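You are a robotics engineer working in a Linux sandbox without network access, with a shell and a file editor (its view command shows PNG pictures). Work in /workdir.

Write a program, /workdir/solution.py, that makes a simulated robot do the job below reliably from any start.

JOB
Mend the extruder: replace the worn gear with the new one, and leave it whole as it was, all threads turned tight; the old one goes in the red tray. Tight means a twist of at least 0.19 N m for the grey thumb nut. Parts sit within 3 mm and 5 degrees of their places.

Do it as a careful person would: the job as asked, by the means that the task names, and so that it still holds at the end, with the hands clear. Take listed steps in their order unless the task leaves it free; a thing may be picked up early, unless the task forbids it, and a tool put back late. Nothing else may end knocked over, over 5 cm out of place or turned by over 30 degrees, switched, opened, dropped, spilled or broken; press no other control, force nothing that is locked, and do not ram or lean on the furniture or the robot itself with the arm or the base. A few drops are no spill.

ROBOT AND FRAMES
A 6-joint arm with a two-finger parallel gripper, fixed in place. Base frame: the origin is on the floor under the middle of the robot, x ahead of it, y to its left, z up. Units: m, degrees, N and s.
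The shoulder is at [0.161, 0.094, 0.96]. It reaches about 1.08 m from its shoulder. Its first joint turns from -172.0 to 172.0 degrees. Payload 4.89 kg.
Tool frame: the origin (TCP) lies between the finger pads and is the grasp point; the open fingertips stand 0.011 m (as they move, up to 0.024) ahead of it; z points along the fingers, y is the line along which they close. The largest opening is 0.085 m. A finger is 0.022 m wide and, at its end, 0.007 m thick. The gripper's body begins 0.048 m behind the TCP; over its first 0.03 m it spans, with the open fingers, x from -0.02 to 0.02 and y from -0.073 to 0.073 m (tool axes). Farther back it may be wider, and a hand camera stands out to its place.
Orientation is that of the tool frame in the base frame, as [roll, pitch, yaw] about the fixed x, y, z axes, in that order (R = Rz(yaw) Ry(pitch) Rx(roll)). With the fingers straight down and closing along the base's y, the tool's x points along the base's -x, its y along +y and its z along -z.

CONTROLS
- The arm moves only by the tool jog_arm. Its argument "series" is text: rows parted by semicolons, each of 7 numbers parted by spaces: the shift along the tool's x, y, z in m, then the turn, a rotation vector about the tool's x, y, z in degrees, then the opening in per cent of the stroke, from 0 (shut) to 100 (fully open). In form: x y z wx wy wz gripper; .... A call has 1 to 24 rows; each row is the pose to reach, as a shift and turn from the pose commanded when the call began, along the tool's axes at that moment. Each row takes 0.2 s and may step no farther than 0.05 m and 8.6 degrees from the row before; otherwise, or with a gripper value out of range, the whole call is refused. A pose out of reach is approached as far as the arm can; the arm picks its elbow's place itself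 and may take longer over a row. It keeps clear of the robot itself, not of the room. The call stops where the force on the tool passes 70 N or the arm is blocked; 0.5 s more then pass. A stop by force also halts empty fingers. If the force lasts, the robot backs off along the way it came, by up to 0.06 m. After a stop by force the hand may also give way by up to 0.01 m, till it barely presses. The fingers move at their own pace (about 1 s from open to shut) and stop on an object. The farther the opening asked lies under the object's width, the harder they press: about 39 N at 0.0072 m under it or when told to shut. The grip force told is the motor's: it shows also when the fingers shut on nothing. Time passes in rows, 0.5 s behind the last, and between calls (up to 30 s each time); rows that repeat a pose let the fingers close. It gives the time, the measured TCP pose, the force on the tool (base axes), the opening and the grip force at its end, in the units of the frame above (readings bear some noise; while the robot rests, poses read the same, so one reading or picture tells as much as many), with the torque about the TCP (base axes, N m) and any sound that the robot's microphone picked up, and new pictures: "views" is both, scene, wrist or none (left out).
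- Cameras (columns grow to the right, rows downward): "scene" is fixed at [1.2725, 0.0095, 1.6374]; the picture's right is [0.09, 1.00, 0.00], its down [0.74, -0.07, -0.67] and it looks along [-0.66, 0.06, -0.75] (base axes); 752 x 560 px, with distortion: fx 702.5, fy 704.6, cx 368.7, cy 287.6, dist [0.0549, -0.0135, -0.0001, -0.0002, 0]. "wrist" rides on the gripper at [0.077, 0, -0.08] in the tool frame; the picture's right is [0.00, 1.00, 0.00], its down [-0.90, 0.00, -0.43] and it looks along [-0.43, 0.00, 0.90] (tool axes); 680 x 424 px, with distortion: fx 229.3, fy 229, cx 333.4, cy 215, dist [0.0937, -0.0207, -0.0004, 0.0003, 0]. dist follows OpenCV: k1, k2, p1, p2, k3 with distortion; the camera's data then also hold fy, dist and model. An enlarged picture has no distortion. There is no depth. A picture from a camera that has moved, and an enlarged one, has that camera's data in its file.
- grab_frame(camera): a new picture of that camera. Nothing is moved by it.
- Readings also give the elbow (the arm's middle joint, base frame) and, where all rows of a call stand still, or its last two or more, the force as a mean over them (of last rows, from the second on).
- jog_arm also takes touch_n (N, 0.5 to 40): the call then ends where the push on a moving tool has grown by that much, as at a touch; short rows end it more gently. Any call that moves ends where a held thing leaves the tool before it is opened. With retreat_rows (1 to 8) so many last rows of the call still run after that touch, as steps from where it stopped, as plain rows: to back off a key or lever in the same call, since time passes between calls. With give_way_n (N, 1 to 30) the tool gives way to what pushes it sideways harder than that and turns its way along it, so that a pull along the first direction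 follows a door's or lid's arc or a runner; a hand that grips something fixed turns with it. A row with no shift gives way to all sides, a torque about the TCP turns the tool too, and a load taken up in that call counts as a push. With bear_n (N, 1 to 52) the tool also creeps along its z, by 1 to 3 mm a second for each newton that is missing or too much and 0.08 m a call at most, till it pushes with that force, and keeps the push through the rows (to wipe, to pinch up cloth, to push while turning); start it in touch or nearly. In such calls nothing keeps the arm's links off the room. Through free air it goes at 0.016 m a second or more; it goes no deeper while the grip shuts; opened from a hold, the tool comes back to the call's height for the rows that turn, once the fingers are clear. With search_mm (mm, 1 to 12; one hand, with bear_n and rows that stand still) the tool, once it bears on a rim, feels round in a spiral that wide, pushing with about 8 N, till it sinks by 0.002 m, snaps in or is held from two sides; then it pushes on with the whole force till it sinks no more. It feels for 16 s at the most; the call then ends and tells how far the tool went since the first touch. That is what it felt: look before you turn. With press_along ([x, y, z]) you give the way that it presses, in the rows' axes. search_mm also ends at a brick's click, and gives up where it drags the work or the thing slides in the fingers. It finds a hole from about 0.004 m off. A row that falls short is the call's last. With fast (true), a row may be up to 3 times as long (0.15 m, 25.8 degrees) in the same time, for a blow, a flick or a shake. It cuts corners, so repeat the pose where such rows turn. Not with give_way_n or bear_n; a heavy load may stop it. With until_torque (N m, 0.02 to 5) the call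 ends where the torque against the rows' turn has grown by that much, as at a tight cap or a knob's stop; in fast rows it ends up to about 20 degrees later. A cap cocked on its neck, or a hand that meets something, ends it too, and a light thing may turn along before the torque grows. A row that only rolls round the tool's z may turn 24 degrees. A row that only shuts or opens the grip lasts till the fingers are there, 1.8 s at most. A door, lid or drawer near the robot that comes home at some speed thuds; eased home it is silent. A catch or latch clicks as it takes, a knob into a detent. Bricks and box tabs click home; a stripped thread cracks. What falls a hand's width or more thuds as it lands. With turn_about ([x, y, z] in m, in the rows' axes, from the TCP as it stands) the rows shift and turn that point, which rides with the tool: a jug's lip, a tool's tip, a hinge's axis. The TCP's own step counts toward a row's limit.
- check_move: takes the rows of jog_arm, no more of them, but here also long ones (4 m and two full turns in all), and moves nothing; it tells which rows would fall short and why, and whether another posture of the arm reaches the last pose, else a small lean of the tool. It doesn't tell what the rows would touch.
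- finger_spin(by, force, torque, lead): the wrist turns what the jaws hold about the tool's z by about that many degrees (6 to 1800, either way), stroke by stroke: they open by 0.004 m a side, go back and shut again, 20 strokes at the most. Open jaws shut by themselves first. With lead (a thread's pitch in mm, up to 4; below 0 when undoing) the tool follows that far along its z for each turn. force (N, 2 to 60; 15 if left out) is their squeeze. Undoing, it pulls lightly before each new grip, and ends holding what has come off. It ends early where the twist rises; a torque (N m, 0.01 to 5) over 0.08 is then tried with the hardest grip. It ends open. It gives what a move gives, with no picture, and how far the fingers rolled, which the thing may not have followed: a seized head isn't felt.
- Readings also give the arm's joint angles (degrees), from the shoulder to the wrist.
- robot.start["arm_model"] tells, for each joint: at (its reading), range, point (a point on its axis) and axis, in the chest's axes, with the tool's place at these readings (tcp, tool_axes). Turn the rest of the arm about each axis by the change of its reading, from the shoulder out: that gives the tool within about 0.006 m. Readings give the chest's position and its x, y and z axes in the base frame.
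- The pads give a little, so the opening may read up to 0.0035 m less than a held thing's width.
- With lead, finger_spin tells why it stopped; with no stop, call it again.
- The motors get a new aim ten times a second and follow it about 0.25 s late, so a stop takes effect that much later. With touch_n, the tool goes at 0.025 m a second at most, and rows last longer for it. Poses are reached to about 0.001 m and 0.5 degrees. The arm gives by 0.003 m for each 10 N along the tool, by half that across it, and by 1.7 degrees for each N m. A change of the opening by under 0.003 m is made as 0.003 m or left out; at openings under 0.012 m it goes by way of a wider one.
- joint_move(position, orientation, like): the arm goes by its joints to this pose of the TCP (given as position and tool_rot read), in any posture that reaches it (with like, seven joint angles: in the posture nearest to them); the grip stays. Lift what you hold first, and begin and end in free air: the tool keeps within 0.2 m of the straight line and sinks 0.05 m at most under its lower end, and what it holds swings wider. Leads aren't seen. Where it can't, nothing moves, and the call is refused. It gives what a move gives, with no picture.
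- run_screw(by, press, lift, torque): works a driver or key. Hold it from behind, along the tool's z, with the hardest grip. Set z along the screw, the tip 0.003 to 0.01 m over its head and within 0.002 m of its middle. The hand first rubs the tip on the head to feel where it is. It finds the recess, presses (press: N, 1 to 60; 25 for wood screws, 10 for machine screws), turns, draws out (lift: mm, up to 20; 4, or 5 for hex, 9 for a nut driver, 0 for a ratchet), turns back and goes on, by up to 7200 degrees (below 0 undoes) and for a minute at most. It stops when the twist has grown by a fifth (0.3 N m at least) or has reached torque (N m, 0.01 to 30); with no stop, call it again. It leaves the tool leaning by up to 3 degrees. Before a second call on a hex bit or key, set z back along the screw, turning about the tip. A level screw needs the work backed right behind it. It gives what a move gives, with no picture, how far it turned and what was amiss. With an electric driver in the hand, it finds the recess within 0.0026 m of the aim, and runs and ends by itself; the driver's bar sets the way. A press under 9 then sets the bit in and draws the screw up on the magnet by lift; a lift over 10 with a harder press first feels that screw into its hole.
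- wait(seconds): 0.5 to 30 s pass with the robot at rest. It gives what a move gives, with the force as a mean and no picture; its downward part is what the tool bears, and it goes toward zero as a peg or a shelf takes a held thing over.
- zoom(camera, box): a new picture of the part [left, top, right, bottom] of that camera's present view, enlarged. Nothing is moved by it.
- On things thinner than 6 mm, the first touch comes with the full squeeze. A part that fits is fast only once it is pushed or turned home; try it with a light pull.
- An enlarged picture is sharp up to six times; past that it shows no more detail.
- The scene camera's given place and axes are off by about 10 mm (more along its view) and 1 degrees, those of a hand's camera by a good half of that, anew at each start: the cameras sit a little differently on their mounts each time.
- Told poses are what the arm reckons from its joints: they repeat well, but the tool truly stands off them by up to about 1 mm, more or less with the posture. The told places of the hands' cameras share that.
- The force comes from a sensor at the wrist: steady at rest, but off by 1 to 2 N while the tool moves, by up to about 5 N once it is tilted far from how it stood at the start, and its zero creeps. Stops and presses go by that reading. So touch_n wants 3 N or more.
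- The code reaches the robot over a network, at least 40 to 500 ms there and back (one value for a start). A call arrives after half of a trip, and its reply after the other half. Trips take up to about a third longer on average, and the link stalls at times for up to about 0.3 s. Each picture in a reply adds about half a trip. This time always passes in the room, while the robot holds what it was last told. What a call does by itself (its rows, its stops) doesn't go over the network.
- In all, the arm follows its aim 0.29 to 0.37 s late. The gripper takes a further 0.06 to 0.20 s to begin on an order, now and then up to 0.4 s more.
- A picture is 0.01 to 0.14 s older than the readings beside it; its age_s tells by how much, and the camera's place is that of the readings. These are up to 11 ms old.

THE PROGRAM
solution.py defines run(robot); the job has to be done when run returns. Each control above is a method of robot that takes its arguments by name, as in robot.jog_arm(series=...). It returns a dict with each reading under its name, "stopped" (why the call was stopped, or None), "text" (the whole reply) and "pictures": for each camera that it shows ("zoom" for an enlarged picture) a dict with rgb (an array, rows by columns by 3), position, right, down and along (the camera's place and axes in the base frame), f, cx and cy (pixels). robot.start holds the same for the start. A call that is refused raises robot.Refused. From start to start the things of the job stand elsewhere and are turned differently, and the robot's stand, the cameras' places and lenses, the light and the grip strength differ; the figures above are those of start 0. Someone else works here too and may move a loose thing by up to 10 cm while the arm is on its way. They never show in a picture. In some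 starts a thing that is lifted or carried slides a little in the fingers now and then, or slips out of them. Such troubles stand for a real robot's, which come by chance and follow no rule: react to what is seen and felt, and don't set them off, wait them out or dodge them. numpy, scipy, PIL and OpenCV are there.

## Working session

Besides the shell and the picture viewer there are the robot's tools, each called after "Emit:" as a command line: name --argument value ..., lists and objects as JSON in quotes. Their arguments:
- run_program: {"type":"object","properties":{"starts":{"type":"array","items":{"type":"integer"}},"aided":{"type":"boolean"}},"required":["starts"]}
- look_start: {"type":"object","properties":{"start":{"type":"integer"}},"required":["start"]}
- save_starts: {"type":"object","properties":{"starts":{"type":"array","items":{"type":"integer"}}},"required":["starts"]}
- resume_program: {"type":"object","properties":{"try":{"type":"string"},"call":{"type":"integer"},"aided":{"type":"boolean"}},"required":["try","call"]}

Start 0 reads:
clock: 0.0
position: [0.4426, -0.2144, 1.1261]
tool_rot: [-179.9, -0.1, 180.0]
wrist_force: [0.0, 0.0, 0.0]
torque: [0.0, 0.0, 0.0]
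gripper_width: 0.0853
grasp_force: 0.0
joint angles: [-47.0, -10.0, 0.0, 101.6, 91.5, 90.1, -46.9]
elbow: [0.0151, 0.0591, 1.3779]
chest position: [0.0001, -0.0, 0.9601]
chest axes: [[1.0, -0.0002, 0.0], [0.0002, 1.0, 0.0], [0.0, 0.0, 1.0]]
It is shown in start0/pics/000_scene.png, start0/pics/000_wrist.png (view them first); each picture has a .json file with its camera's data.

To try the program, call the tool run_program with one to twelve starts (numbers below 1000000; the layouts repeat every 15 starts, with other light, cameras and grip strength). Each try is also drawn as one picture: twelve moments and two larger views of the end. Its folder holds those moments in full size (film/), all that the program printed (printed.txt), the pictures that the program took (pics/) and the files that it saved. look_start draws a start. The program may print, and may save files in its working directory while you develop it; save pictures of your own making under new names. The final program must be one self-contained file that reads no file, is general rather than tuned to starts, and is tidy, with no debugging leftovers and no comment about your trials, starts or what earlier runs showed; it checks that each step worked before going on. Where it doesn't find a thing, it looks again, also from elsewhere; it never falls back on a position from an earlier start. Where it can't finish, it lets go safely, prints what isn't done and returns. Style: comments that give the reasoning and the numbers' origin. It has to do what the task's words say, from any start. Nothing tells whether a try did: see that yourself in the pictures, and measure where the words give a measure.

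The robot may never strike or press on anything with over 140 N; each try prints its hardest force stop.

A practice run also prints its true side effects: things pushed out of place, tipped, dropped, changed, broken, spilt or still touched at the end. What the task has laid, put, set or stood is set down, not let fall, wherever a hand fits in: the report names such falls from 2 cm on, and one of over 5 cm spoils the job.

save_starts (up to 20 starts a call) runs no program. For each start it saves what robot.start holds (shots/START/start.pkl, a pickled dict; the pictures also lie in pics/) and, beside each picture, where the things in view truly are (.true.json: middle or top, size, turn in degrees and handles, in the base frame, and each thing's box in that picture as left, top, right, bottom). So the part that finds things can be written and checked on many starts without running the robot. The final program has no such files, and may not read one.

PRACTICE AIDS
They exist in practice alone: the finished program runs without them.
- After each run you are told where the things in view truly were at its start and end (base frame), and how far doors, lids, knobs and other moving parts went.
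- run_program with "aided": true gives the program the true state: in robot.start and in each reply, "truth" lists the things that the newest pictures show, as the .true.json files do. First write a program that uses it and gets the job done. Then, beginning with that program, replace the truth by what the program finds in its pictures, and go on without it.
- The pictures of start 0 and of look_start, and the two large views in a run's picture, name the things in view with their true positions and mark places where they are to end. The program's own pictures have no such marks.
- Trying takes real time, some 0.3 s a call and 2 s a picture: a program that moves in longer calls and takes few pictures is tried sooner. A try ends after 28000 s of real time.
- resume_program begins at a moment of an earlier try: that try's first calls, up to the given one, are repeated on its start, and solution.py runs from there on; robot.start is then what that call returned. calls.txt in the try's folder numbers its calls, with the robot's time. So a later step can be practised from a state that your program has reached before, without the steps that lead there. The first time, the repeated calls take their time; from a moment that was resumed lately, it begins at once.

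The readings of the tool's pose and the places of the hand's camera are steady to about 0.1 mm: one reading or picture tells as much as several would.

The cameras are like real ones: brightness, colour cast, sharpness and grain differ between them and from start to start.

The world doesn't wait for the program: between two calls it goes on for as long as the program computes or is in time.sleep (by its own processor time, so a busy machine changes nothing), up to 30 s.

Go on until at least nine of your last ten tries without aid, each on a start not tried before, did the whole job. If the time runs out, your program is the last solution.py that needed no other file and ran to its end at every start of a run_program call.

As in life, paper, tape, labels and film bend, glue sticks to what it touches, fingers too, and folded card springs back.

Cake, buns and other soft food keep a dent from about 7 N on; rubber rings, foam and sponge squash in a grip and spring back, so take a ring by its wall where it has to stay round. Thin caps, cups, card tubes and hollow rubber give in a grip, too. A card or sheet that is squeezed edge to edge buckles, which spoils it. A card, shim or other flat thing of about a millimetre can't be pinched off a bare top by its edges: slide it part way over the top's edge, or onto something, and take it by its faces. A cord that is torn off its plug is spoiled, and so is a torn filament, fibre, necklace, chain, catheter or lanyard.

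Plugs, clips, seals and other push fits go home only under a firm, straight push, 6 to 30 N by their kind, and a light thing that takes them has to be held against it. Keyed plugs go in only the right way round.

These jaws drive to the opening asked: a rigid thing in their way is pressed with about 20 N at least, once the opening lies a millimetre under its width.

```bash
cd /workdir; ls -laR . | head -50; cat start0/pics/*.json; nproc; free -g; python3 -c "import cv2, scipy, numpy; print(cv2.__version__, scipy.__version__, numpy.__version__)"; pip list 2>/dev/null
```

```text
.:
total 16
drwxr-xr-x  4 agent agent 4096 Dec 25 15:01 .
drwxr-xr-x 22 root  root  4096 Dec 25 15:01 ..
drwxr-xr-x  2 agent agent 4096 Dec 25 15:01 pics
drwxr-xr-x  3 agent agent 4096 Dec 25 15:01 start0

./pics:
total 8
drwxr-xr-x 2 agent agent 4096 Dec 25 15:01 .
drwxr-xr-x 4 agent agent 4096 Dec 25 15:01 ..

./start0:
total 12
drwxr-xr-x 3 agent agent 4096 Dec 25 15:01 .
drwxr-xr-x 4 agent agent 4096 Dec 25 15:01 ..
drwxr-xr-x 2 agent agent 4096 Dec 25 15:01 pics

./start0/pics:
total 904
drwxr-xr-x 2 agent agent   4096 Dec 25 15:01 .
drwxr-xr-x 3 agent agent   4096 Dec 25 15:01 ..
-rw-r--r-- 1 agent agent    277 Jan  1  1970 000_scene.json
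-rw-r--r-- 1 agent agent 557709 Jan  1  1970 000_scene.png
-rw-r--r-- 1 agent agent    275 Jan  1  1970 000_wrist.json
-rw-r--r-- 1 agent agent 345139 Jan  1  1970 000_wrist.png
{"position": [1.2725, 0.0095, 1.6374], "right": [0.0928, 0.9957, 0.0], "down": [0.7425, -0.0692, -0.6662], "along": [-0.6634, 0.0618, -0.7458], "f": 702.5, "cx": 368.7, "cy": 287.6, "fy": 704.6, "dist": [0.0549, -0.0135, -0.0001, -0.0002, 0], "model": "radial", "age_s": 0.016}{"position": [0.3655, -0.2137, 1.2061], "right": [0.0003, 1.0, -0.002], "down": [0.9033, 0.0006, 0.4291], "along": [0.4291, -0.0019, -0.9033], "f": 229.3, "cx": 333.4, "cy": 215.0, "fy": 229.0, "dist": [0.0937, -0.0207, -0.0004, 0.0003, 0], "model": "radial", "age_s": 0.041}2
               total        used        free      shared  buff/cache   available
Mem:               3           0           3           0           0           3
Swap:              0           0           0
4.12.0 1.16.1 2.3.5
```

View /workdir/start0/pics/000_scene.png

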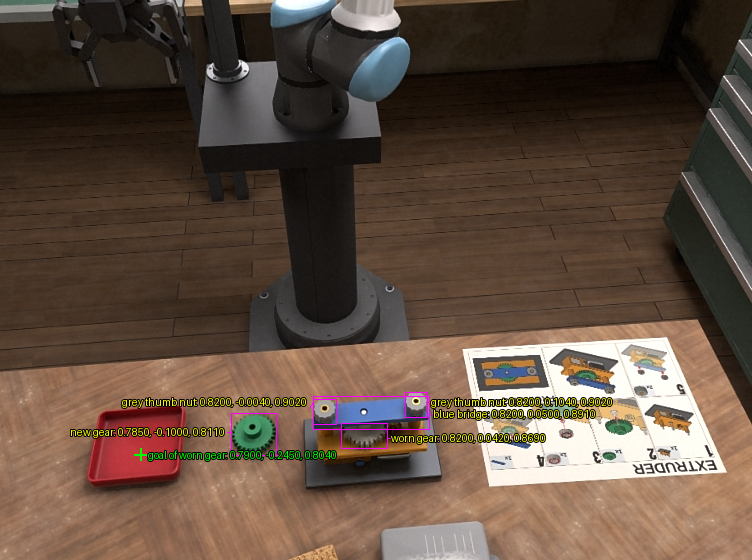

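View /workdir/start0/pics/000_wrist.png

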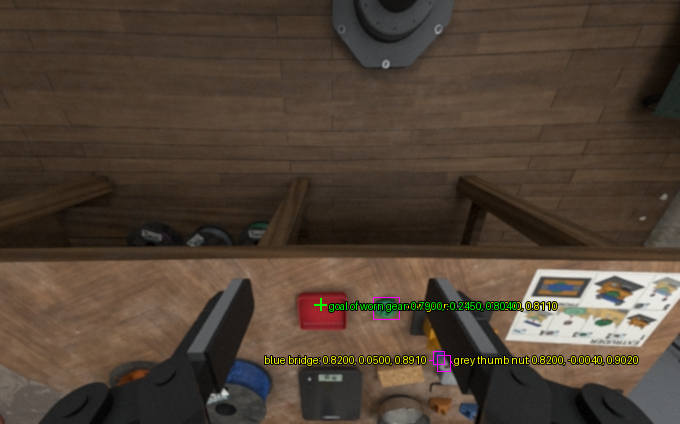

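Emit:
save_starts --starts '[0,1,2,3,4,5,6,7,8,9,10,11,12,13,14,15,16,17,18,19]'

```text
shots/0: start.pkl, pics/000_scene.true.json, pics/000_wrist.true.json
shots/1: start.pkl, pics/000_scene.true.json, pics/000_wrist.true.json
shots/2: start.pkl, pics/000_scene.true.json, pics/000_wrist.true.json
shots/3: start.pkl, pics/000_scene.true.json, pics/000_wrist.true.json
shots/4: start.pkl, pics/000_scene.true.json, pics/000_wrist.true.json
shots/5: start.pkl, pics/000_scene.true.json, pics/000_wrist.true.json
shots/6: start.pkl, pics/000_scene.true.json, pics/000_wrist.true.json
shots/7: start.pkl, pics/000_scene.true.json, pics/000_wrist.true.json
shots/8: start.pkl, pics/000_scene.true.json, pics/000_wrist.true.json
shots/9: start.pkl, pics/000_scene.true.json, pics/000_wrist.true.json
shots/10: start.pkl, pics/000_scene.true.json, pics/000_wrist.true.json
shots/11: start.pkl, pics/000_scene.true.json, pics/000_wrist.true.json
shots/12: start.pkl, pics/000_scene.true.json, pics/000_wrist.true.json
shots/13: start.pkl, pics/000_scene.true.json, pics/000_wrist.true.json
shots/14: start.pkl, pics/000_scene.true.json, pics/000_wrist.true.json
shots/15: start.pkl, pics/000_scene.true.json, pics/000_wrist.true.json
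shots/16: start.pkl, pics/000_scene.true.json, pics/000_wrist.true.json
shots/17: start.pkl, pics/000_scene.true.json, pics/000_wrist.true.json
shots/18: start.pkl, pics/000_scene.true.json, pics/000_wrist.true.json
shots/19: start.pkl, pics/000_scene.true.json, pics/000_wrist.true.json
```

```bash
cd /workdir; ls shots/0 shots/0/pics; cat shots/0/pics/000_scene.true.json; echo; python3 -c "
import pickle
d=pickle.load(open('shots/0/start.pkl','rb'))
for k,v in d.items():
    if k!='pictures': print(k,':',v)
for c,p in d['pictures'].items():
    print(c,{k:(v if k!='rgb' else v.shape) for k,v in p.items()})
"
```

```text
shots/0:
pics
start.pkl

shots/0/pics:
000_scene.json
000_scene.png
000_scene.true.json
000_wrist.json
000_wrist.png
000_wrist.true.json
{"time_s": 0.0, "things": [{"name": "new gear", "centre": [0.785, -0.1, 0.811], "size": [0.057, 0.057, 0.022], "yaw": -34.0, "tilt": 0, "foot_top_z": [0.8, 0.822], "box": [231, 413, 276, 455]}, {"name": "blue bridge", "centre": [0.82, 0.05, 0.891], "size": [0.136, 0.028, 0.008], "yaw": -90.0, "tilt": 0, "foot_top_z": [0.887, 0.895], "box": [313, 396, 429, 429]}, {"name": "grey thumb nut", "centre": [0.82, 0.104, 0.902], "size": [0.026, 0.026, 0.014], "yaw": -90.0, "tilt": 0, "foot_top_z": [0.895, 0.909], "box": [405, 392, 427, 417]}, {"name": "grey thumb nut", "centre": [0.82, -0.004, 0.902], "size": [0.026, 0.026, 0.014], "yaw": -90.0, "tilt": 0, "foot_top_z": [0.895, 0.909], "box": [313, 399, 336, 424]}, {"name": "worn gear", "centre": [0.82, 0.042, 0.869], "size": [0.057, 0.057, 0.022], "yaw": -90.0, "tilt": 0, "foot_top_z": [0.858, 0.88], "box": [341, 423, 387, 448]}, {"name": "tray", "top": [0.79, -0.245, 0.804], "size": [0.104, 0.094], "yaw": -90.0}]}
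stopped : None
text : clock: 0.0
position: [0.4426, -0.2144, 1.1261]
tool_rot: [-179.9, -0.1, 180.0]
wrist_force: [0.0, 0.0, 0.0]
torque: [0.0, 0.0, 0.0]
gripper_width: 0.0853
grasp_force: 0.0
joint angles: [-47.0, -10.0, 0.0, 101.6, 91.5, 90.1, -46.9]
elbow: [0.0151, 0.0591, 1.3779]
chest position: [0.0001, -0.0, 0.9601]
chest axes: [[1.0, -0.0002, 0.0], [0.0002, 1.0, 0.0], [0.0, 0.0, 1.0]]
clock : 0.0
position : [0.4426, -0.2144, 1.1261]
tool_rot : [-179.9, -0.1, 180.0]
wrist_force : [0.0, 0.0, 0.0]
torque : [0.0, 0.0, 0.0]
gripper_width : 0.0853
grasp_force : 0.0
joint angles : [-47.0, -10.0, 0.0, 101.6, 91.5, 90.1, -46.9]
elbow : [0.0151, 0.0591, 1.3779]
chest position : [0.0001, -0.0, 0.9601]
chest axes : [[1.0, -0.0002, 0.0], [0.0002, 1.0, 0.0], [0.0, 0.0, 1.0]]
arm_model : {'at': [-46.97, -10.04, 0.0, 101.56, 91.49, 90.13, -46.94], 'range': [[-170.0, 170.0], [-95.0, 112.0], [0.0, 0.0], [2.0, 164.0], [-66.0, 273.0], [-170.0, 170.0], [-175.0, 175.0]], 'point': [[0.06, 0.0, 0.0], [0.1609, 0.0942, 0.0], [0.1609, 0.0942, 0.0], [0.0145, 0.059, 0.4185], [0.282, -0.2275, 0.4081], [0.3748, -0.1408, 0.4081], [0.4428, -0.214, 0.3081]], 'axis': [[0.0, 0.0, 1.0], [0.7309, 0.6824, 0.0], [0.0, 0.0, 0.0], [0.7309, 0.6824, 0.0], [-0.7309, -0.6824, 0.0], [-0.6824, 0.7309, 0.0004], [-0.0019, -0.0012, -1.0]], 'slides': [False, False, False, False, False, False, False], 'tcp': [0.4426, -0.2142, 0.1661], 'tool_axes': [[-1.0, 0.0004, 0.0019], [0.0004, 1.0, -0.0012], [-0.0019, -0.0012, -1.0]]}
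scene {'position': array([1.2725, 0.0095, 1.6374]), 'right': array([0.0928, 0.9957, 0.    ]), 'down': array([ 0.7425, -0.0692, -0.6662]), 'along': array([-0.6634,  0.0618, -0.7458]), 'f': 702.5, 'cx': 368.7, 'cy': 287.6, 'fy': 704.6, 'dist': array([ 0.0549, -0.0135, -0.0001, -0.0002,  0.    ]), 'model': 'radial', 'age_s': 0.016, 'rgb': (560, 752, 3)}
wrist {'position': array([ 0.3655, -0.2137,  1.2061]), 'right': array([ 3.e-04,  1.e+00, -2.e-03]), 'down': array([9.033e-01, 6.000e-04, 4.291e-01]), 'along': array([ 0.4291, -0.0019, -0.9033]), 'f': 229.3, 'cx': 333.4, 'cy': 215.0, 'fy': 229.0, 'dist': array([ 0.0937, -0.0207, -0.0004,  0.0003,  0.    ]), 'model': 'radial', 'age_s': 0.041, 'rgb': (424, 680, 3)}
```

```bash
cd /workdir; python3 -c "
import pickle,json,cv2,numpy as np
ims=[];ws=[]
for s in range(20):
    d=pickle.load(open(f'shots/{s}/start.pkl','rb'))
    t=json.load(open(f'shots/{s}/pics/000_scene.true.json'))
    print(s,d['position'],d['tool_rot'],d['pictures']['scene']['position'],d['pictures']['scene']['f'],d['pictures']['wrist']['f'])
    ims.append(d['pictures']['scene']['rgb']);ws.append(d['pictures']['wrist']['rgb'])
for k in range(4):
    a=ims[k*4:k*4+4]
    cv2.imwrite(f'pics/m{k}.png',np.vstack([np.hstack(a[:2]),np.hstack(a[2:])])[:,:,::-1])
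"
```

```text
0 [0.4426, -0.2144, 1.1261] [-179.9, -0.1, 180.0] [1.2725 0.0095 1.6374] 702.5 229.3
1 [0.4997, 0.0327, 1.1176] [180.0, 0.0, 180.0] [ 1.233  -0.6275  1.5244] 600.3 229.3
2 [0.5322, 0.1039, 1.1286] [179.9, 0.3, 179.6] [ 1.0558 -0.4135  1.5962] 621.0 229.3
3 [0.5566, 0.0257, 1.0779] [-180.0, 0.1, 180.0] [1.269  0.0701 1.6474] 736.3 229.3
4 [0.5641, 0.0535, 1.1622] [180.0, 0.0, -180.0] [1.23   0.3477 1.6474] 581.1 229.3
5 [0.3226, -0.3364, 1.1135] [180.0, -0.1, 179.8] [ 1.0495 -0.5963  1.5756] 608.4 229.3
6 [0.5597, -0.0263, 1.0764] [180.0, 0.0, -179.9] [1.3477 0.1687 1.5478] 747.5 229.3
7 [0.4707, 0.1872, 1.144] [180.0, 0.0, 180.0] [ 0.8519 -0.6562  1.5298] 594.0 229.3
8 [0.5632, 0.2395, 1.1241] [180.0, 0.1, -180.0] [ 1.3289 -0.0706  1.5875] 709.1 229.3
9 [0.4973, -0.1512, 1.1086] [-180.0, 0.0, 180.0] [1.1174 0.8014 1.4742] 574.2 229.3
10 [0.4734, -0.3668, 1.0962] [-180.0, 0.0, 180.0] [1.3157 0.3443 1.6153] 611.2 229.3
11 [0.4658, -0.2091, 1.0688] [-179.9, 0.0, 180.0] [0.9846 0.5989 1.6375] 524.4 229.3
12 [0.4243, 0.3172, 1.1593] [-180.0, 0.1, -180.0] [1.1503 0.6297 1.5191] 558.3 229.3
13 [0.5448, 0.1311, 1.1187] [-180.0, 0.0, 180.0] [1.216  0.3711 1.6928] 593.6 229.3
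14 [0.5077, 0.2002, 1.1534] [179.9, 0.1, 180.0] [ 1.3637 -0.2832  1.4141] 656.4 229.3
15 [0.529, -0.0346, 1.1257] [-180.0, 0.0, 179.9] [0.9612 0.7091 1.5433] 538.4 229.3
16 [0.5168, 0.2683, 1.1018] [179.9, 0.0, 179.9] [ 1.3695 -0.4868  1.5342] 590.2 229.3
17 [0.5394, 0.1266, 1.1065] [-180.0, 0.0, 179.9] [ 1.0885 -0.4759  1.5161] 643.4 229.3
18 [0.5616, -0.2037, 1.137] [-179.9, 0.0, 180.0] [1.0849 0.4284 1.5983] 553.4 229.3
19 [0.3554, 0.2525, 1.0675] [180.0, 0.0, -180.0] [0.6565 0.8037 1.5589] 638.8 229.3
```

View /workdir/pics/m0.png

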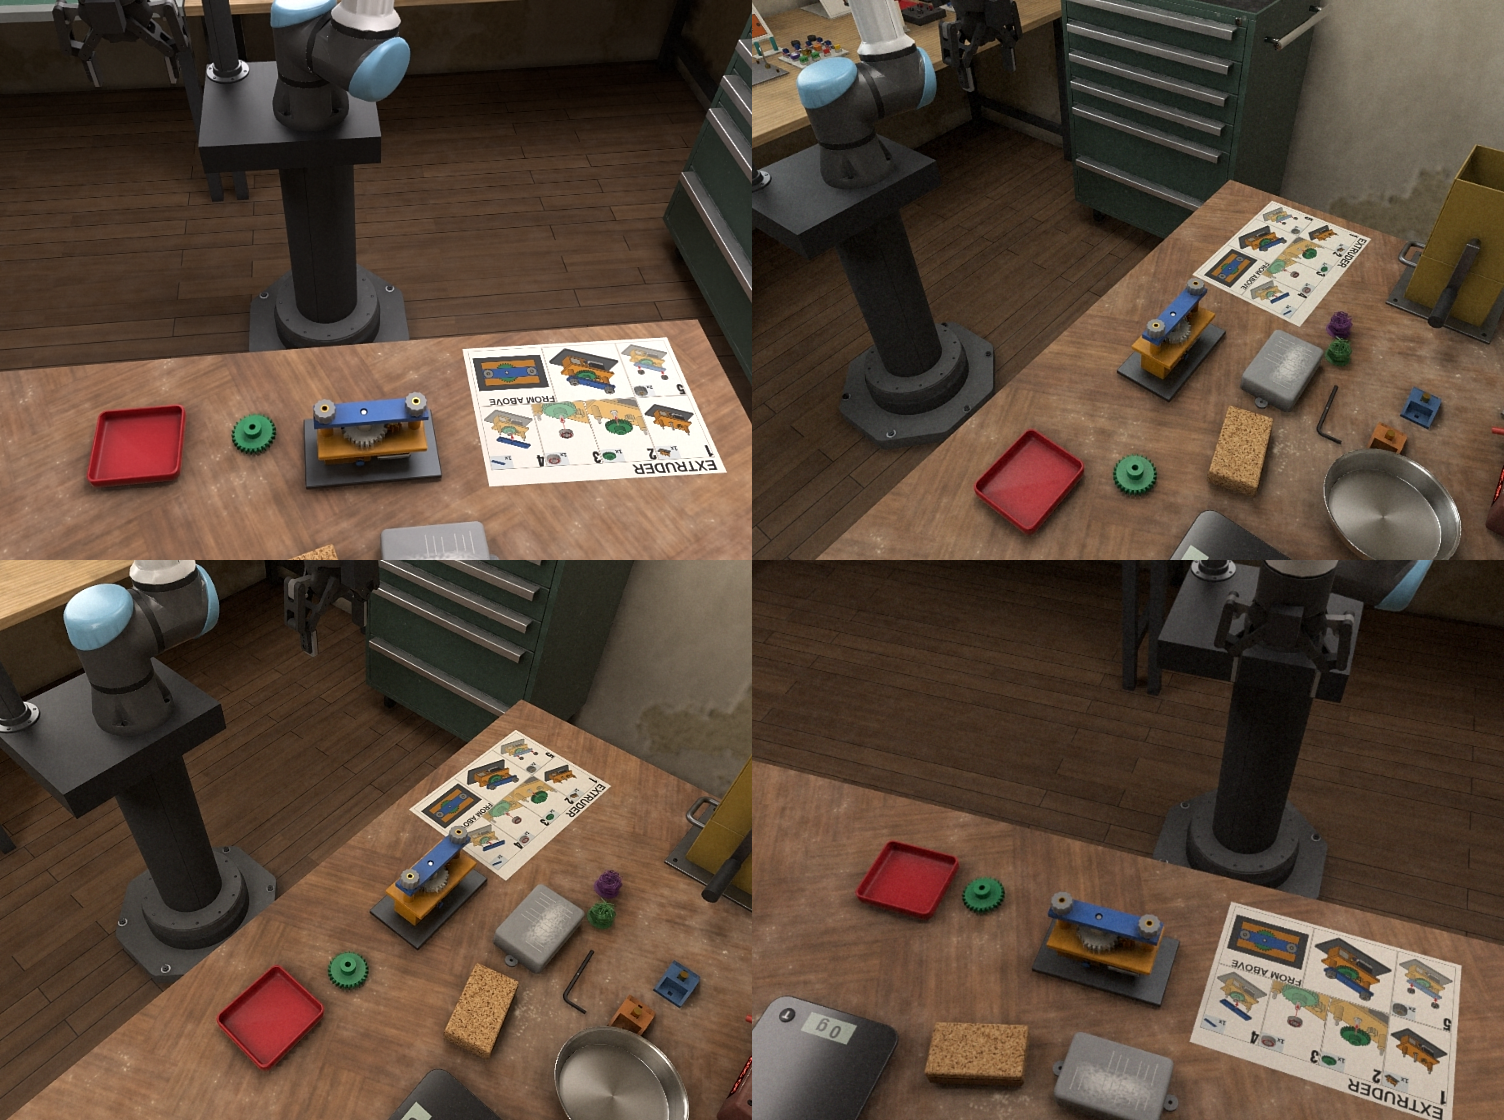

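View /workdir/pics/m1.png

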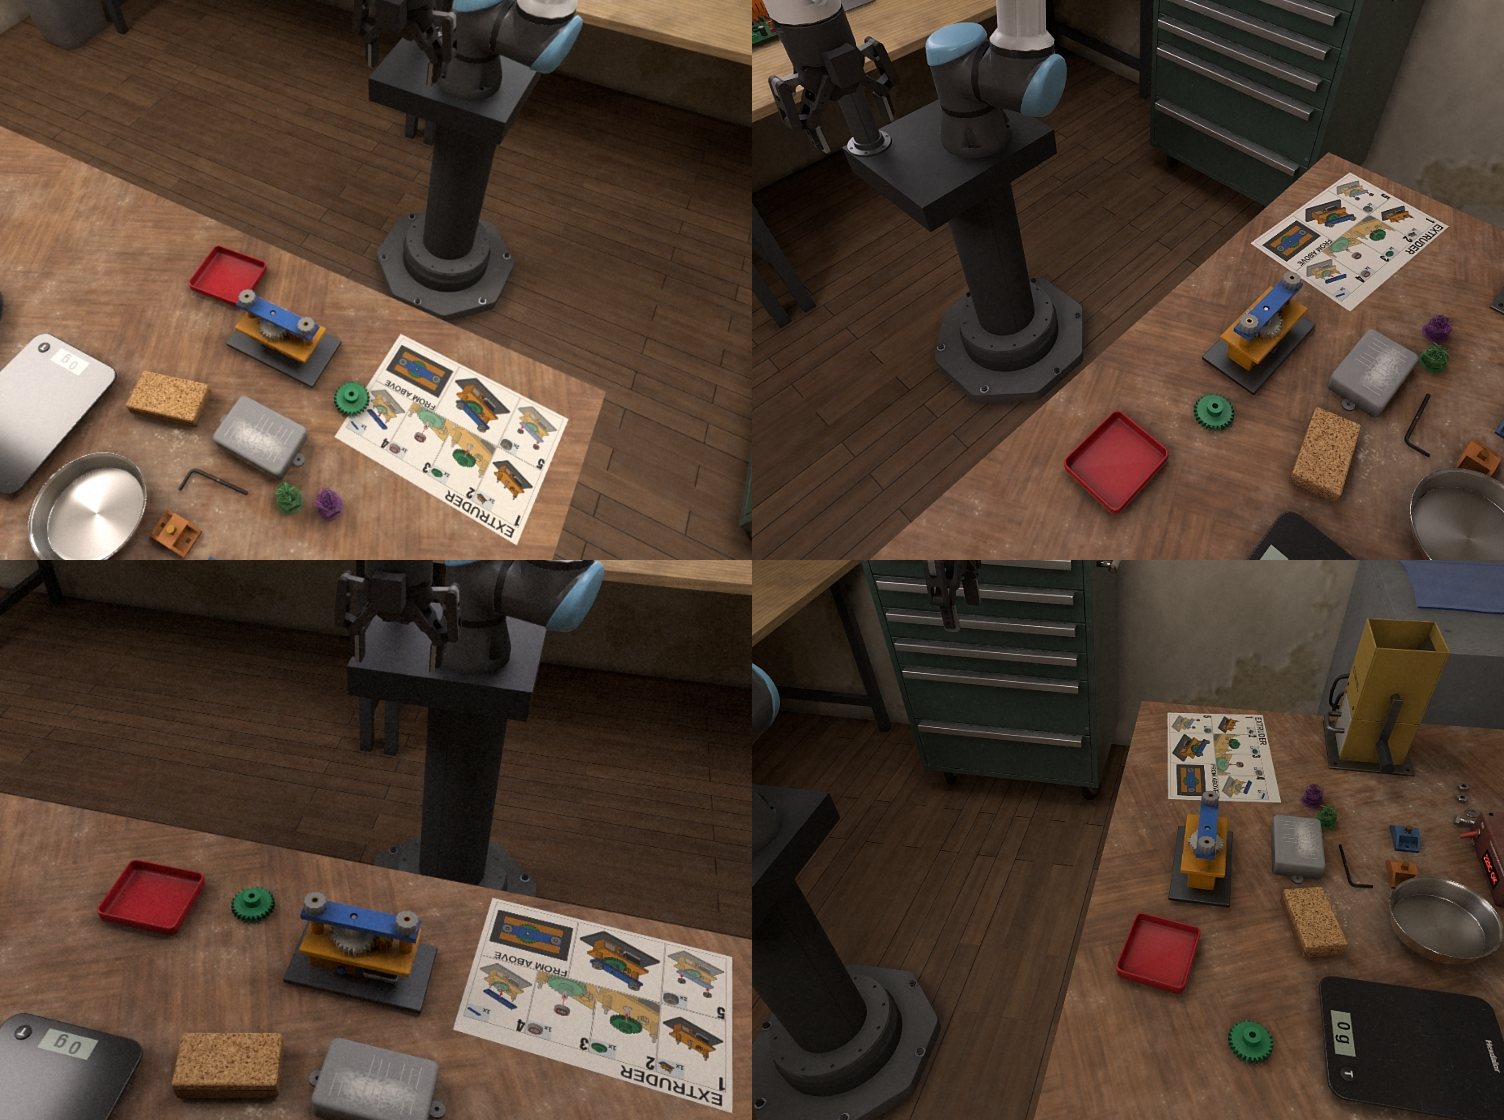

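View /workdir/pics/m2.png

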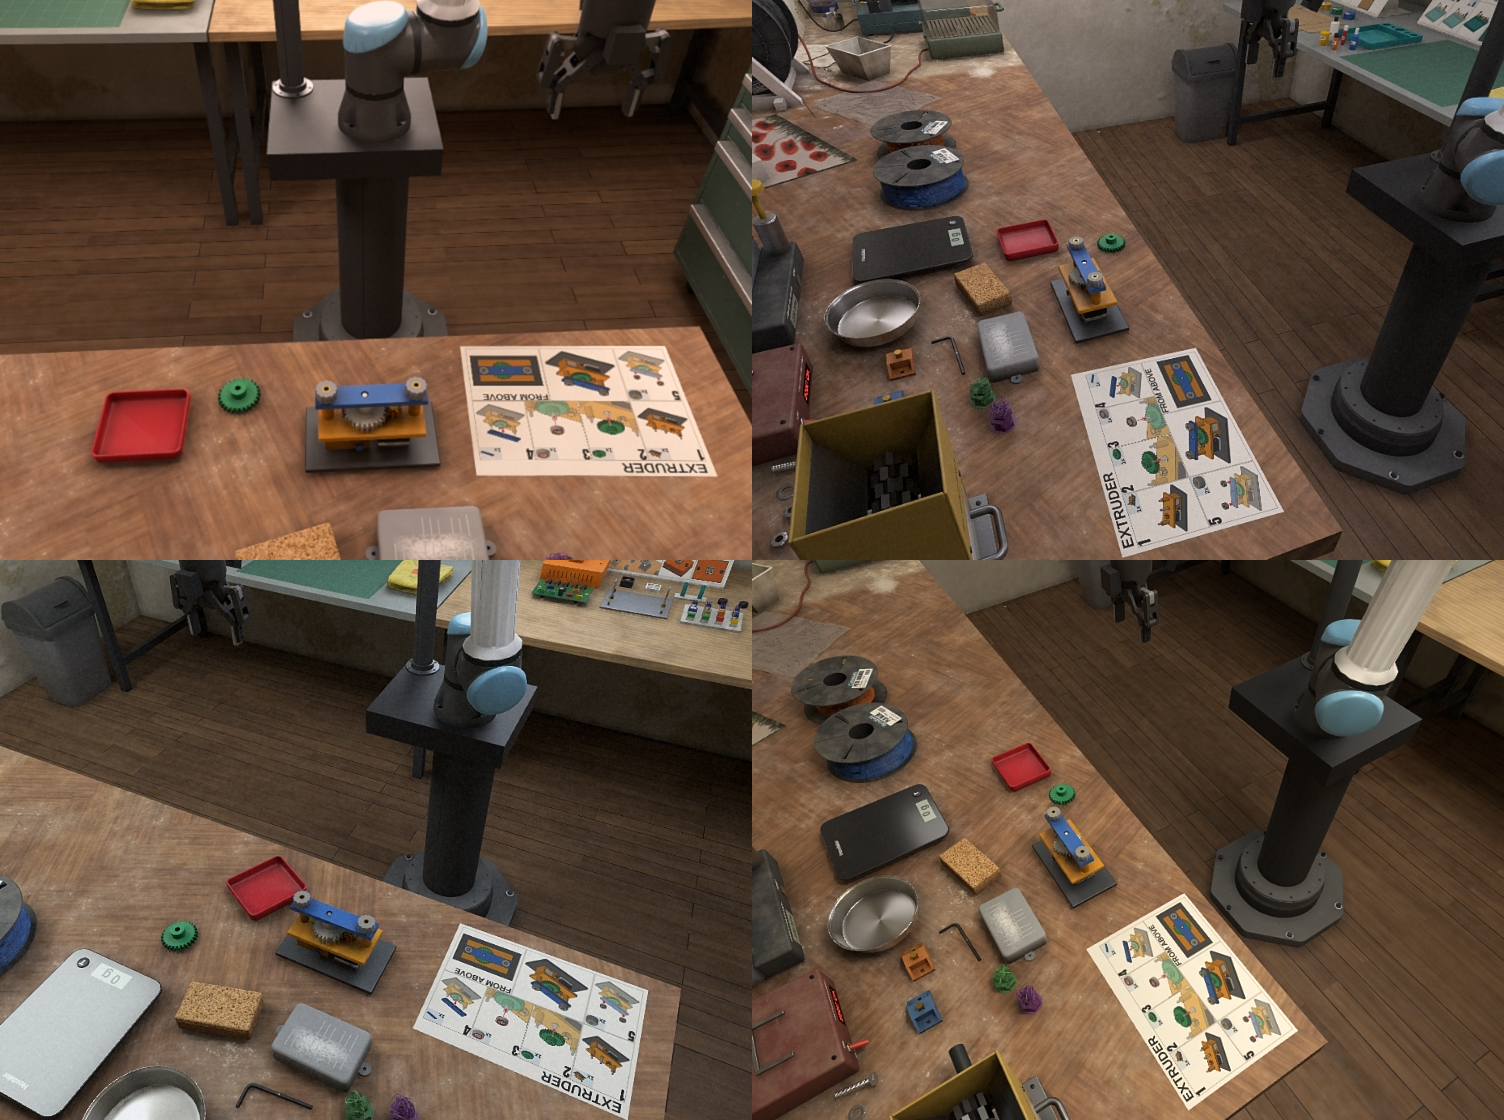

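View /workdir/pics/m3.png

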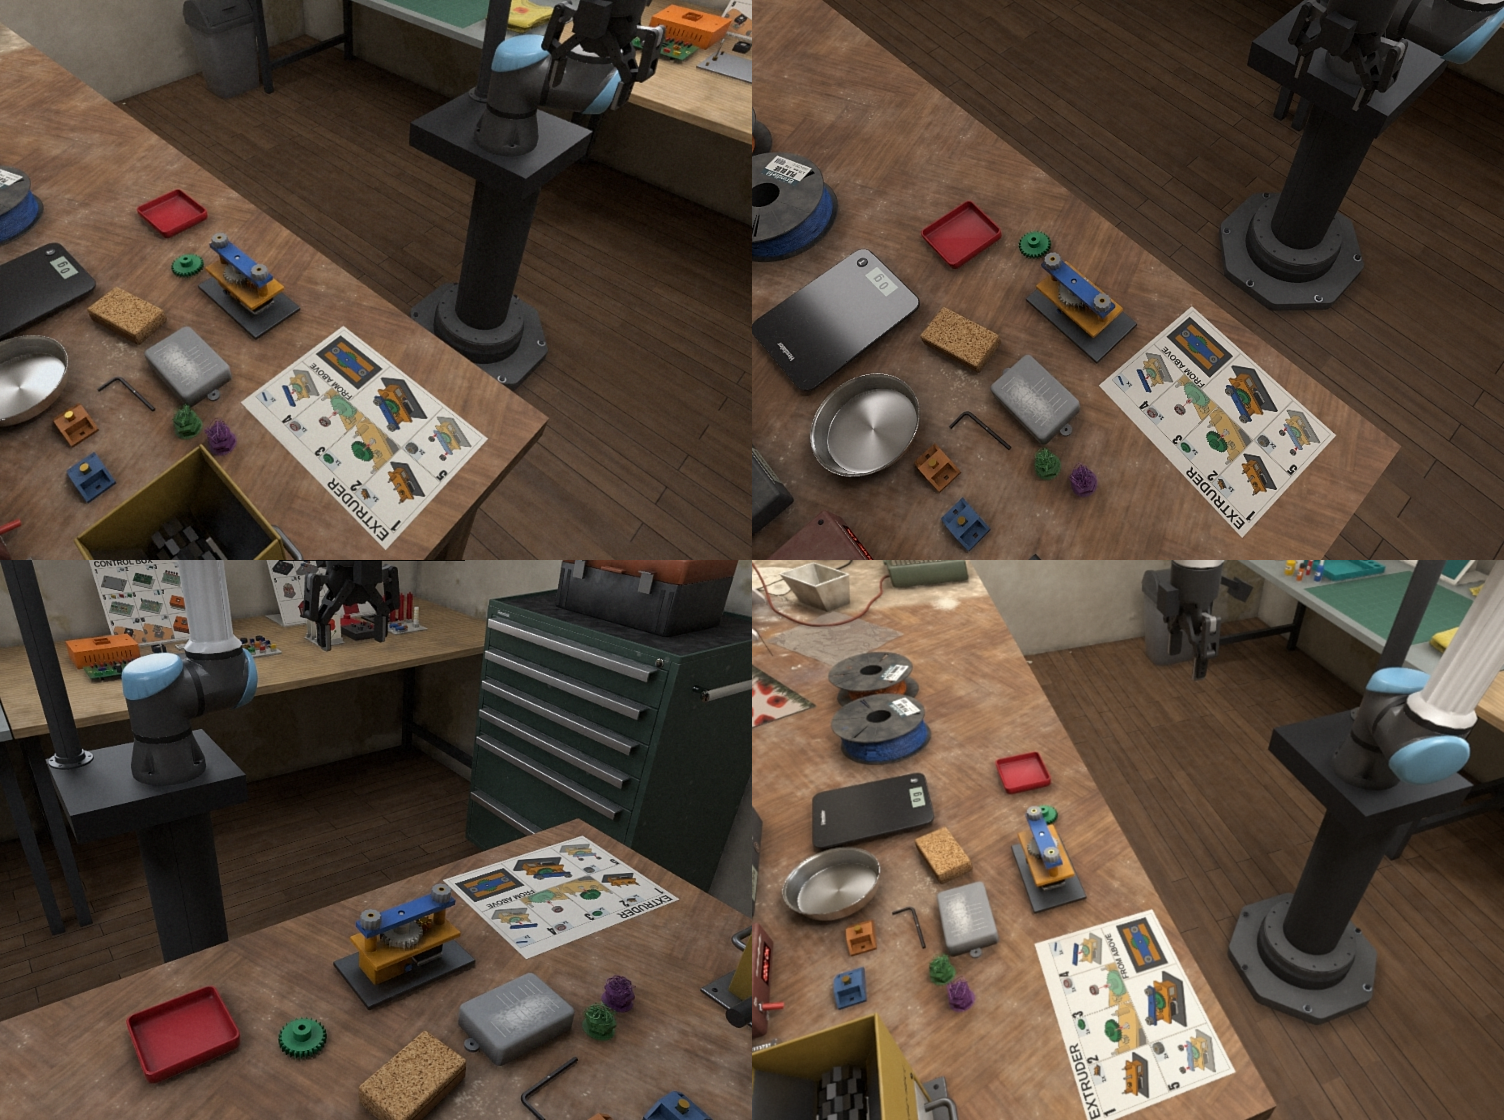

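```bash
cd /workdir; python3 -c "
import pickle,json,cv2,numpy as np
for s in range(20):
    t=json.load(open(f'shots/{s}/pics/000_scene.true.json'))
    d=pickle.load(open(f'shots/{s}/start.pkl','rb'))
    print(s, d['chest position'], d['arm_model']['point'][:2])
    for th in t['things']:
        print('   ',th['name'],th.get('centre',th.get('top')),th['size'],th['yaw'],th.get('foot_top_z'))
"
```

```text
0 [0.0001, -0.0, 0.9601] [[0.06, 0.0, 0.0], [0.1609, 0.0942, 0.0]]
    new gear [0.785, -0.1, 0.811] [0.057, 0.057, 0.022] -34.0 [0.8, 0.822]
    blue bridge [0.82, 0.05, 0.891] [0.136, 0.028, 0.008] -90.0 [0.887, 0.895]
    grey thumb nut [0.82, 0.104, 0.902] [0.026, 0.026, 0.014] -90.0 [0.895, 0.909]
    grey thumb nut [0.82, -0.004, 0.902] [0.026, 0.026, 0.014] -90.0 [0.895, 0.909]
    worn gear [0.82, 0.042, 0.869] [0.057, 0.057, 0.022] -90.0 [0.858, 0.88]
    tray [0.79, -0.245, 0.804] [0.104, 0.094] -90.0 None
1 [0.0, -0.0, 0.9599] [[0.06, 0.0, 0.0], [0.092, 0.1342, 0.0]]
    new gear [0.994, -0.259, 0.811] [0.057, 0.057, 0.022] 173.0 [0.8, 0.822]
    ball bearing [0.92, -0.058, 0.884] [0.022, 0.022, 0.007] -90.0 [0.88, 0.887]
    blue bridge [0.92, -0.05, 0.891] [0.136, 0.028, 0.008] -90.0 [0.887, 0.895]
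    grey thumb nut [0.92, 0.004, 0.902] [0.026, 0.026, 0.014] -90.0 [0.895, 0.909]
    grey thumb nut [0.92, -0.104, 0.902] [0.026, 0.026, 0.014] -90.0 [0.895, 0.909]
    worn gear [0.92, -0.058, 0.869] [0.057, 0.057, 0.022] -90.0 [0.858, 0.88]
    tray [0.89, -0.345, 0.804] [0.104, 0.094] -90.0 None
2 [0.0, 0.0, 0.9599] [[0.06, 0.0, 0.0], [0.069, 0.1377, 0.0]]
    new gear [0.766, -0.126, 0.811] [0.057, 0.057, 0.022] -56.0 [0.8, 0.822]
    blue bridge [0.77, 0.05, 0.891] [0.136, 0.028, 0.008] -90.0 [0.887, 0.895]
    grey thumb nut [0.77, 0.104, 0.902] [0.026, 0.026, 0.014] -90.0 [0.895, 0.909]
    grey thumb nut [0.77, -0.004, 0.902] [0.026, 0.026, 0.014] -90.0 [0.895, 0.909]
    worn gear [0.77, 0.042, 0.869] [0.057, 0.057, 0.022] -90.0 [0.858, 0.88]
    tray [0.74, -0.245, 0.804] [0.104, 0.094] -90.0 None
    extruder [0.77, 0.05, 0.851] [0.17, 0.096, 0.103] -90.0 [0.8, 0.903]
    extruder leaflet [0.742, 0.31, 0.8] [0.297, 0.21, 0.001] -93.0 [0.8, 0.801]
3 [-0.0001, -0.0001, 0.96] [[0.06, 0.0, 0.0], [0.0903, 0.1346, 0.0]]
    new gear [0.78, -0.29, 0.811] [0.057, 0.057, 0.022] 104.0 [0.8, 0.822]
    ball bearing [0.82, -0.108, 0.884] [0.022, 0.022, 0.007] -90.0 [0.88, 0.887]
    blue bridge [0.82, -0.1, 0.891] [0.136, 0.028, 0.008] -90.0 [0.887, 0.895]
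    grey thumb nut [0.82, -0.046, 0.902] [0.026, 0.026, 0.014] -90.0 [0.895, 0.909]
    grey thumb nut [0.82, -0.154, 0.902] [0.026, 0.026, 0.014] -90.0 [0.895, 0.909]
    worn gear [0.82, -0.108, 0.869] [0.057, 0.057, 0.022] -90.0 [0.858, 0.88]
    tray [0.79, -0.395, 0.804] [0.104, 0.094] -90.0 None
    extruder [0.82, -0.1, 0.851] [0.17, 0.096, 0.103] -90.0 [0.8, 0.903]
    extruder leaflet [0.797, 0.18, 0.8] [0.297, 0.21, 0.001] -92.0 [0.8, 0.801]
4 [-0.0001, 0.0002, 0.9601] [[0.06, 0.0, 0.0], [0.0821, 0.1362, 0.0]]
    new gear [0.904, 0.149, 0.811] [0.057, 0.057, 0.022] 43.0 [0.8, 0.823]
    blue bridge [0.87, 0.0, 0.891] [0.136, 0.028, 0.008] -90.0 [0.887, 0.895]
    grey thumb nut [0.87, 0.054, 0.902] [0.026, 0.026, 0.014] -90.0 [0.895, 0.909]
    grey thumb nut [0.87, -0.054, 0.902] [0.026, 0.026, 0.014] -90.0 [0.895, 0.909]
    worn gear [0.87, -0.008, 0.869] [0.057, 0.057, 0.022] -90.0 [0.858, 0.88]
    tray [0.803, -0.161, 0.804] [0.104, 0.094] -85.0 None
5 [0.0, 0.0, 0.9601] [[0.06, 0.0, 0.0], [0.1899, 0.0466, 0.0]]
    new gear [0.841, -0.196, 0.811] [0.057, 0.057, 0.022] -35.0 [0.8, 0.822]
    ball bearing [0.82, -0.058, 0.884] [0.022, 0.022, 0.007] -90.0 [0.88, 0.887]
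    blue bridge [0.82, -0.05, 0.891] [0.136, 0.028, 0.008] -90.0 [0.887, 0.895]
    grey thumb nut [0.82, 0.004, 0.902] [0.026, 0.026, 0.014] -90.0 [0.895, 0.909]
    grey thumb nut [0.82, -0.104, 0.902] [0.026, 0.026, 0.014] -90.0 [0.895, 0.909]
    worn gear [0.82, -0.058, 0.869] [0.057, 0.057, 0.022] -90.0 [0.858, 0.88]
    tray [0.79, -0.345, 0.804] [0.104, 0.094] -90.0 None
6 [0.0, -0.0, 0.9599] [[0.06, 0.0, 0.0], [0.1039, 0.1308, 0.0]]
    new gear [0.764, -0.165, 0.811] [0.057, 0.057, 0.022] -117.0 [0.8, 0.822]
    ball bearing [0.82, -0.008, 0.884] [0.022, 0.022, 0.007] -90.0 [0.88, 0.887]
    blue bridge [0.82, 0.0, 0.891] [0.136, 0.028, 0.008] -90.0 [0.887, 0.895]
    grey thumb nut [0.82, 0.054, 0.902] [0.026, 0.026, 0.014] -90.0 [0.895, 0.909]
    grey thumb nut [0.82, -0.054, 0.902] [0.026, 0.026, 0.014] -90.0 [0.895, 0.909]
    worn gear [0.82, -0.008, 0.869] [0.057, 0.057, 0.022] -90.0 [0.858, 0.88]
    tray [0.79, -0.295, 0.804] [0.104, 0.094] -90.0 None
    extruder [0.82, 0.0, 0.851] [0.17, 0.096, 0.103] -90.0 [0.8, 0.903]
    red tray [0.79, -0.295, 0.81] [0.11, 0.1, 0.02] -90.0 [0.8, 0.82]
7 [-0.0002, 0.0001, 0.9601] [[0.06, 0.0, 0.0], [0.0427, 0.1369, 0.0]]
    new gear [0.95, -0.254, 0.811] [0.057, 0.057, 0.022] 155.0 [0.8, 0.822]
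    blue bridge [0.87, 0.05, 0.891] [0.136, 0.028, 0.008] -90.0 [0.887, 0.895]
    grey thumb nut [0.87, 0.104, 0.902] [0.026, 0.026, 0.014] -90.0 [0.895, 0.909]
    grey thumb nut [0.87, -0.004, 0.902] [0.026, 0.026, 0.014] -90.0 [0.895, 0.909]
    worn gear [0.87, 0.042, 0.869] [0.057, 0.057, 0.022] -90.0 [0.858, 0.88]
    tray [0.819, -0.14, 0.804] [0.104, 0.094] -99.0 None
8 [0.0, 0.0001, 0.9601] [[0.06, 0.0, 0.0], [0.0323, 0.1352, 0.0]]
    new gear [0.746, -0.226, 0.811] [0.057, 0.057, 0.022] -55.0 [0.8, 0.822]
    blue bridge [0.82, -0.05, 0.891] [0.136, 0.028, 0.008] -90.0 [0.887, 0.895]
    grey thumb nut [0.82, 0.004, 0.902] [0.026, 0.026, 0.014] -90.0 [0.895, 0.909]
    grey thumb nut [0.82, -0.104, 0.902] [0.026, 0.026, 0.014] -90.0 [0.895, 0.909]
    worn gear [0.82, -0.058, 0.869] [0.057, 0.057, 0.022] -90.0 [0.858, 0.88]
    tray [0.79, -0.345, 0.804] [0.104, 0.094] -90.0 None
    extruder leaflet [0.783, 0.232, 0.8] [0.297, 0.21, 0.001] -93.0 [0.8, 0.801]
9 [-0.0, -0.0, 0.9602] [[0.06, 0.0, 0.0], [0.1409, 0.1118, 0.0]]
    new gear [0.819, -0.116, 0.811] [0.057, 0.057, 0.022] -86.0 [0.8, 0.822]
    ball bearing [0.92, 0.042, 0.884] [0.022, 0.022, 0.007] -90.0 [0.88, 0.887]
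    blue bridge [0.92, 0.05, 0.891] [0.136, 0.028, 0.008] -90.0 [0.887, 0.895]
    grey thumb nut [0.92, 0.104, 0.902] [0.026, 0.026, 0.014] -90.0 [0.895, 0.909]
    grey thumb nut [0.92, -0.004, 0.902] [0.026, 0.026, 0.014] -90.0 [0.895, 0.909]
    worn gear [0.92, 0.042, 0.869] [0.057, 0.057, 0.022] -90.0 [0.858, 0.88]
    tray [0.978, -0.181, 0.804] [0.104, 0.094] 180.0 None
10 [-0.0, -0.0002, 0.96] [[0.06, 0.0, 0.0], [0.1739, 0.0779, 0.0]]
    new gear [0.903, -0.194, 0.811] [0.057, 0.057, 0.022] -96.0 [0.8, 0.822]
    ball bearing [0.82, 0.042, 0.884] [0.022, 0.022, 0.007] -90.0 [0.88, 0.887]
    blue bridge [0.82, 0.05, 0.891] [0.136, 0.028, 0.008] -90.0 [0.887, 0.895]
    grey thumb nut [0.82, 0.104, 0.902] [0.026, 0.026, 0.014] -90.0 [0.895, 0.909]
    grey thumb nut [0.82, -0.004, 0.902] [0.026, 0.026, 0.014] -90.0 [0.895, 0.909]
    worn gear [0.82, 0.042, 0.869] [0.057, 0.057, 0.022] -90.0 [0.858, 0.88]
    tray [0.758, -0.119, 0.804] [0.104, 0.094] 151.0 None
11 [0.0001, -0.0, 0.96] [[0.06, 0.0, 0.0], [0.1564, 0.0988, 0.0]]
    new gear [0.701, -0.126, 0.811] [0.057, 0.057, 0.022] 30.0 [0.8, 0.822]
    blue bridge [0.77, 0.05, 0.891] [0.136, 0.028, 0.008] -90.0 [0.887, 0.895]
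    grey thumb nut [0.77, 0.104, 0.902] [0.026, 0.026, 0.014] -90.0 [0.895, 0.909]
    grey thumb nut [0.77, -0.004, 0.902] [0.026, 0.026, 0.014] -90.0 [0.895, 0.909]
    worn gear [0.77, 0.042, 0.869] [0.057, 0.057, 0.022] -90.0 [0.858, 0.88]
    tray [0.74, -0.245, 0.804] [0.104, 0.094] -90.0 None
    red tray [0.74, -0.245, 0.81] [0.11, 0.1, 0.02] -90.0 [0.8, 0.82]
12 [-0.0, -0.0001, 0.96] [[0.06, 0.0, 0.0], [0.0018, 0.1251, 0.0]]
    new gear [0.85, -0.146, 0.811] [0.057, 0.057, 0.022] -144.0 [0.8, 0.822]
    blue bridge [0.82, 0.0, 0.891] [0.136, 0.028, 0.008] -90.0 [0.887, 0.895]
    grey thumb nut [0.82, 0.054, 0.902] [0.026, 0.026, 0.014] -90.0 [0.895, 0.909]
    grey thumb nut [0.82, -0.054, 0.902] [0.026, 0.026, 0.014] -90.0 [0.895, 0.909]
    worn gear [0.82, -0.008, 0.869] [0.057, 0.057, 0.022] -90.0 [0.858, 0.88]
    tray [0.79, -0.295, 0.804] [0.104, 0.094] -90.0 None
13 [0.0, -0.0001, 0.96] [[0.06, 0.0, 0.0], [0.0607, 0.138, 0.0]]
    new gear [0.88, -0.158, 0.811] [0.057, 0.057, 0.022] -90.0 [0.8, 0.822]
    ball bearing [0.92, -0.008, 0.884] [0.022, 0.022, 0.007] -90.0 [0.88, 0.887]
    blue bridge [0.92, 0.0, 0.891] [0.136, 0.028, 0.008] -90.0 [0.887, 0.895]
    grey thumb nut [0.92, 0.054, 0.902] [0.026, 0.026, 0.014] -90.0 [0.895, 0.909]
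    grey thumb nut [0.92, -0.054, 0.902] [0.026, 0.026, 0.014] -90.0 [0.895, 0.909]
    worn gear [0.92, -0.008, 0.869] [0.057, 0.057, 0.022] -90.0 [0.858, 0.88]
    tray [0.957, -0.265, 0.804] [0.104, 0.094] -3.0 None
14 [0.0, -0.0001, 0.9598] [[0.06, 0.0, 0.0], [0.0403, 0.1366, 0.0]]
    new gear [0.866, -0.075, 0.811] [0.057, 0.057, 0.022] 104.0 [0.8, 0.822]
    ball bearing [0.82, 0.092, 0.884] [0.022, 0.022, 0.007] -90.0 [0.88, 0.887]
    blue bridge [0.82, 0.1, 0.891] [0.136, 0.028, 0.008] -90.0 [0.887, 0.895]
    grey thumb nut [0.82, 0.154, 0.902] [0.026, 0.026, 0.014] -90.0 [0.895, 0.909]
    grey thumb nut [0.82, 0.046, 0.902] [0.026, 0.026, 0.014] -90.0 [0.895, 0.909]
    worn gear [0.82, 0.092, 0.869] [0.057, 0.057, 0.022] -90.0 [0.858, 0.88]
    tray [0.79, -0.195, 0.804] [0.104, 0.094] -90.0 None
15 [0.0, -0.0001, 0.96] [[0.06, 0.0, 0.0], [0.1089, 0.129, 0.0]]
    new gear [0.785, -0.1, 0.811] [0.057, 0.057, 0.022] -34.0 [0.8, 0.822]
    blue bridge [0.82, 0.05, 0.891] [0.136, 0.028, 0.008] -90.0 [0.887, 0.895]
    grey thumb nut [0.82, 0.104, 0.902] [0.026, 0.026, 0.014] -90.0 [0.895, 0.909]
    grey thumb nut [0.82, -0.004, 0.902] [0.026, 0.026, 0.014] -90.0 [0.895, 0.909]
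    worn gear [0.82, 0.042, 0.869] [0.057, 0.057, 0.022] -90.0 [0.858, 0.88]
    tray [0.79, -0.245, 0.804] [0.104, 0.094] -90.0 None
    extruder [0.82, 0.05, 0.851] [0.17, 0.096, 0.103] -90.0 [0.8, 0.903]
16 [-0.0001, -0.0001, 0.96] [[0.06, 0.0, 0.0], [0.0226, 0.1328, 0.0]]
    new gear [0.994, -0.258, 0.811] [0.057, 0.057, 0.022] 173.0 [0.8, 0.822]
    blue bridge [0.92, -0.05, 0.891] [0.136, 0.028, 0.008] -90.0 [0.887, 0.895]
    grey thumb nut [0.92, 0.004, 0.902] [0.026, 0.026, 0.014] -90.0 [0.895, 0.909]
    grey thumb nut [0.92, -0.104, 0.902] [0.026, 0.026, 0.014] -90.0 [0.895, 0.909]
    worn gear [0.92, -0.058, 0.869] [0.057, 0.057, 0.022] -90.0 [0.858, 0.88]
    tray [0.89, -0.345, 0.804] [0.104, 0.094] -90.0 None
17 [-0.0001, 0.0, 0.9601] [[0.06, 0.0, 0.0], [0.062, 0.138, 0.0]]
    new gear [0.766, -0.126, 0.811] [0.057, 0.057, 0.022] -56.0 [0.8, 0.822]
    blue bridge [0.77, 0.05, 0.891] [0.136, 0.028, 0.008] -90.0 [0.887, 0.895]
    grey thumb nut [0.77, 0.104, 0.902] [0.026, 0.026, 0.014] -90.0 [0.895, 0.909]
    grey thumb nut [0.77, -0.004, 0.902] [0.026, 0.026, 0.014] -90.0 [0.895, 0.909]
    worn gear [0.77, 0.042, 0.869] [0.057, 0.057, 0.022] -90.0 [0.858, 0.88]
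    tray [0.74, -0.245, 0.804] [0.104, 0.094] -90.0 None
    extruder [0.77, 0.05, 0.851] [0.17, 0.096, 0.103] -90.0 [0.8, 0.903]
    extruder leaflet [0.742, 0.31, 0.8] [0.297, 0.21, 0.001] -93.0 [0.8, 0.801]
18 [-0.0001, 0.0001, 0.9599] [[0.06, 0.0, 0.0], [0.1419, 0.111, 0.0]]
    new gear [0.78, -0.29, 0.811] [0.057, 0.057, 0.022] 104.0 [0.8, 0.822]
    blue bridge [0.82, -0.1, 0.891] [0.136, 0.028, 0.008] -90.0 [0.887, 0.895]
    grey thumb nut [0.82, -0.046, 0.902] [0.026, 0.026, 0.014] -90.0 [0.895, 0.909]
    grey thumb nut [0.82, -0.154, 0.902] [0.026, 0.026, 0.014] -90.0 [0.895, 0.909]
    worn gear [0.82, -0.108, 0.869] [0.057, 0.057, 0.022] -90.0 [0.858, 0.88]
    tray [0.79, -0.395, 0.804] [0.104, 0.094] -90.0 None
    extruder [0.82, -0.1, 0.851] [0.17, 0.096, 0.103] -90.0 [0.8, 0.903]
    red tray [0.79, -0.395, 0.81] [0.11, 0.1, 0.02] -90.0 [0.8, 0.82]
19 [-0.0001, -0.0, 0.96] [[0.06, 0.0, 0.0], [0.0121, 0.1294, 0.0]]
    new gear [0.904, 0.149, 0.811] [0.057, 0.057, 0.022] 43.0 [0.8, 0.823]
    blue bridge [0.87, 0.0, 0.891] [0.136, 0.028, 0.008] -90.0 [0.887, 0.895]
    grey thumb nut [0.87, 0.054, 0.902] [0.026, 0.026, 0.014] -90.0 [0.895, 0.909]
    grey thumb nut [0.87, -0.054, 0.902] [0.026, 0.026, 0.014] -90.0 [0.895, 0.909]
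    worn gear [0.87, -0.008, 0.869] [0.057, 0.057, 0.022] -90.0 [0.858, 0.88]
    tray [0.803, -0.161, 0.804] [0.104, 0.094] -85.0 None
```

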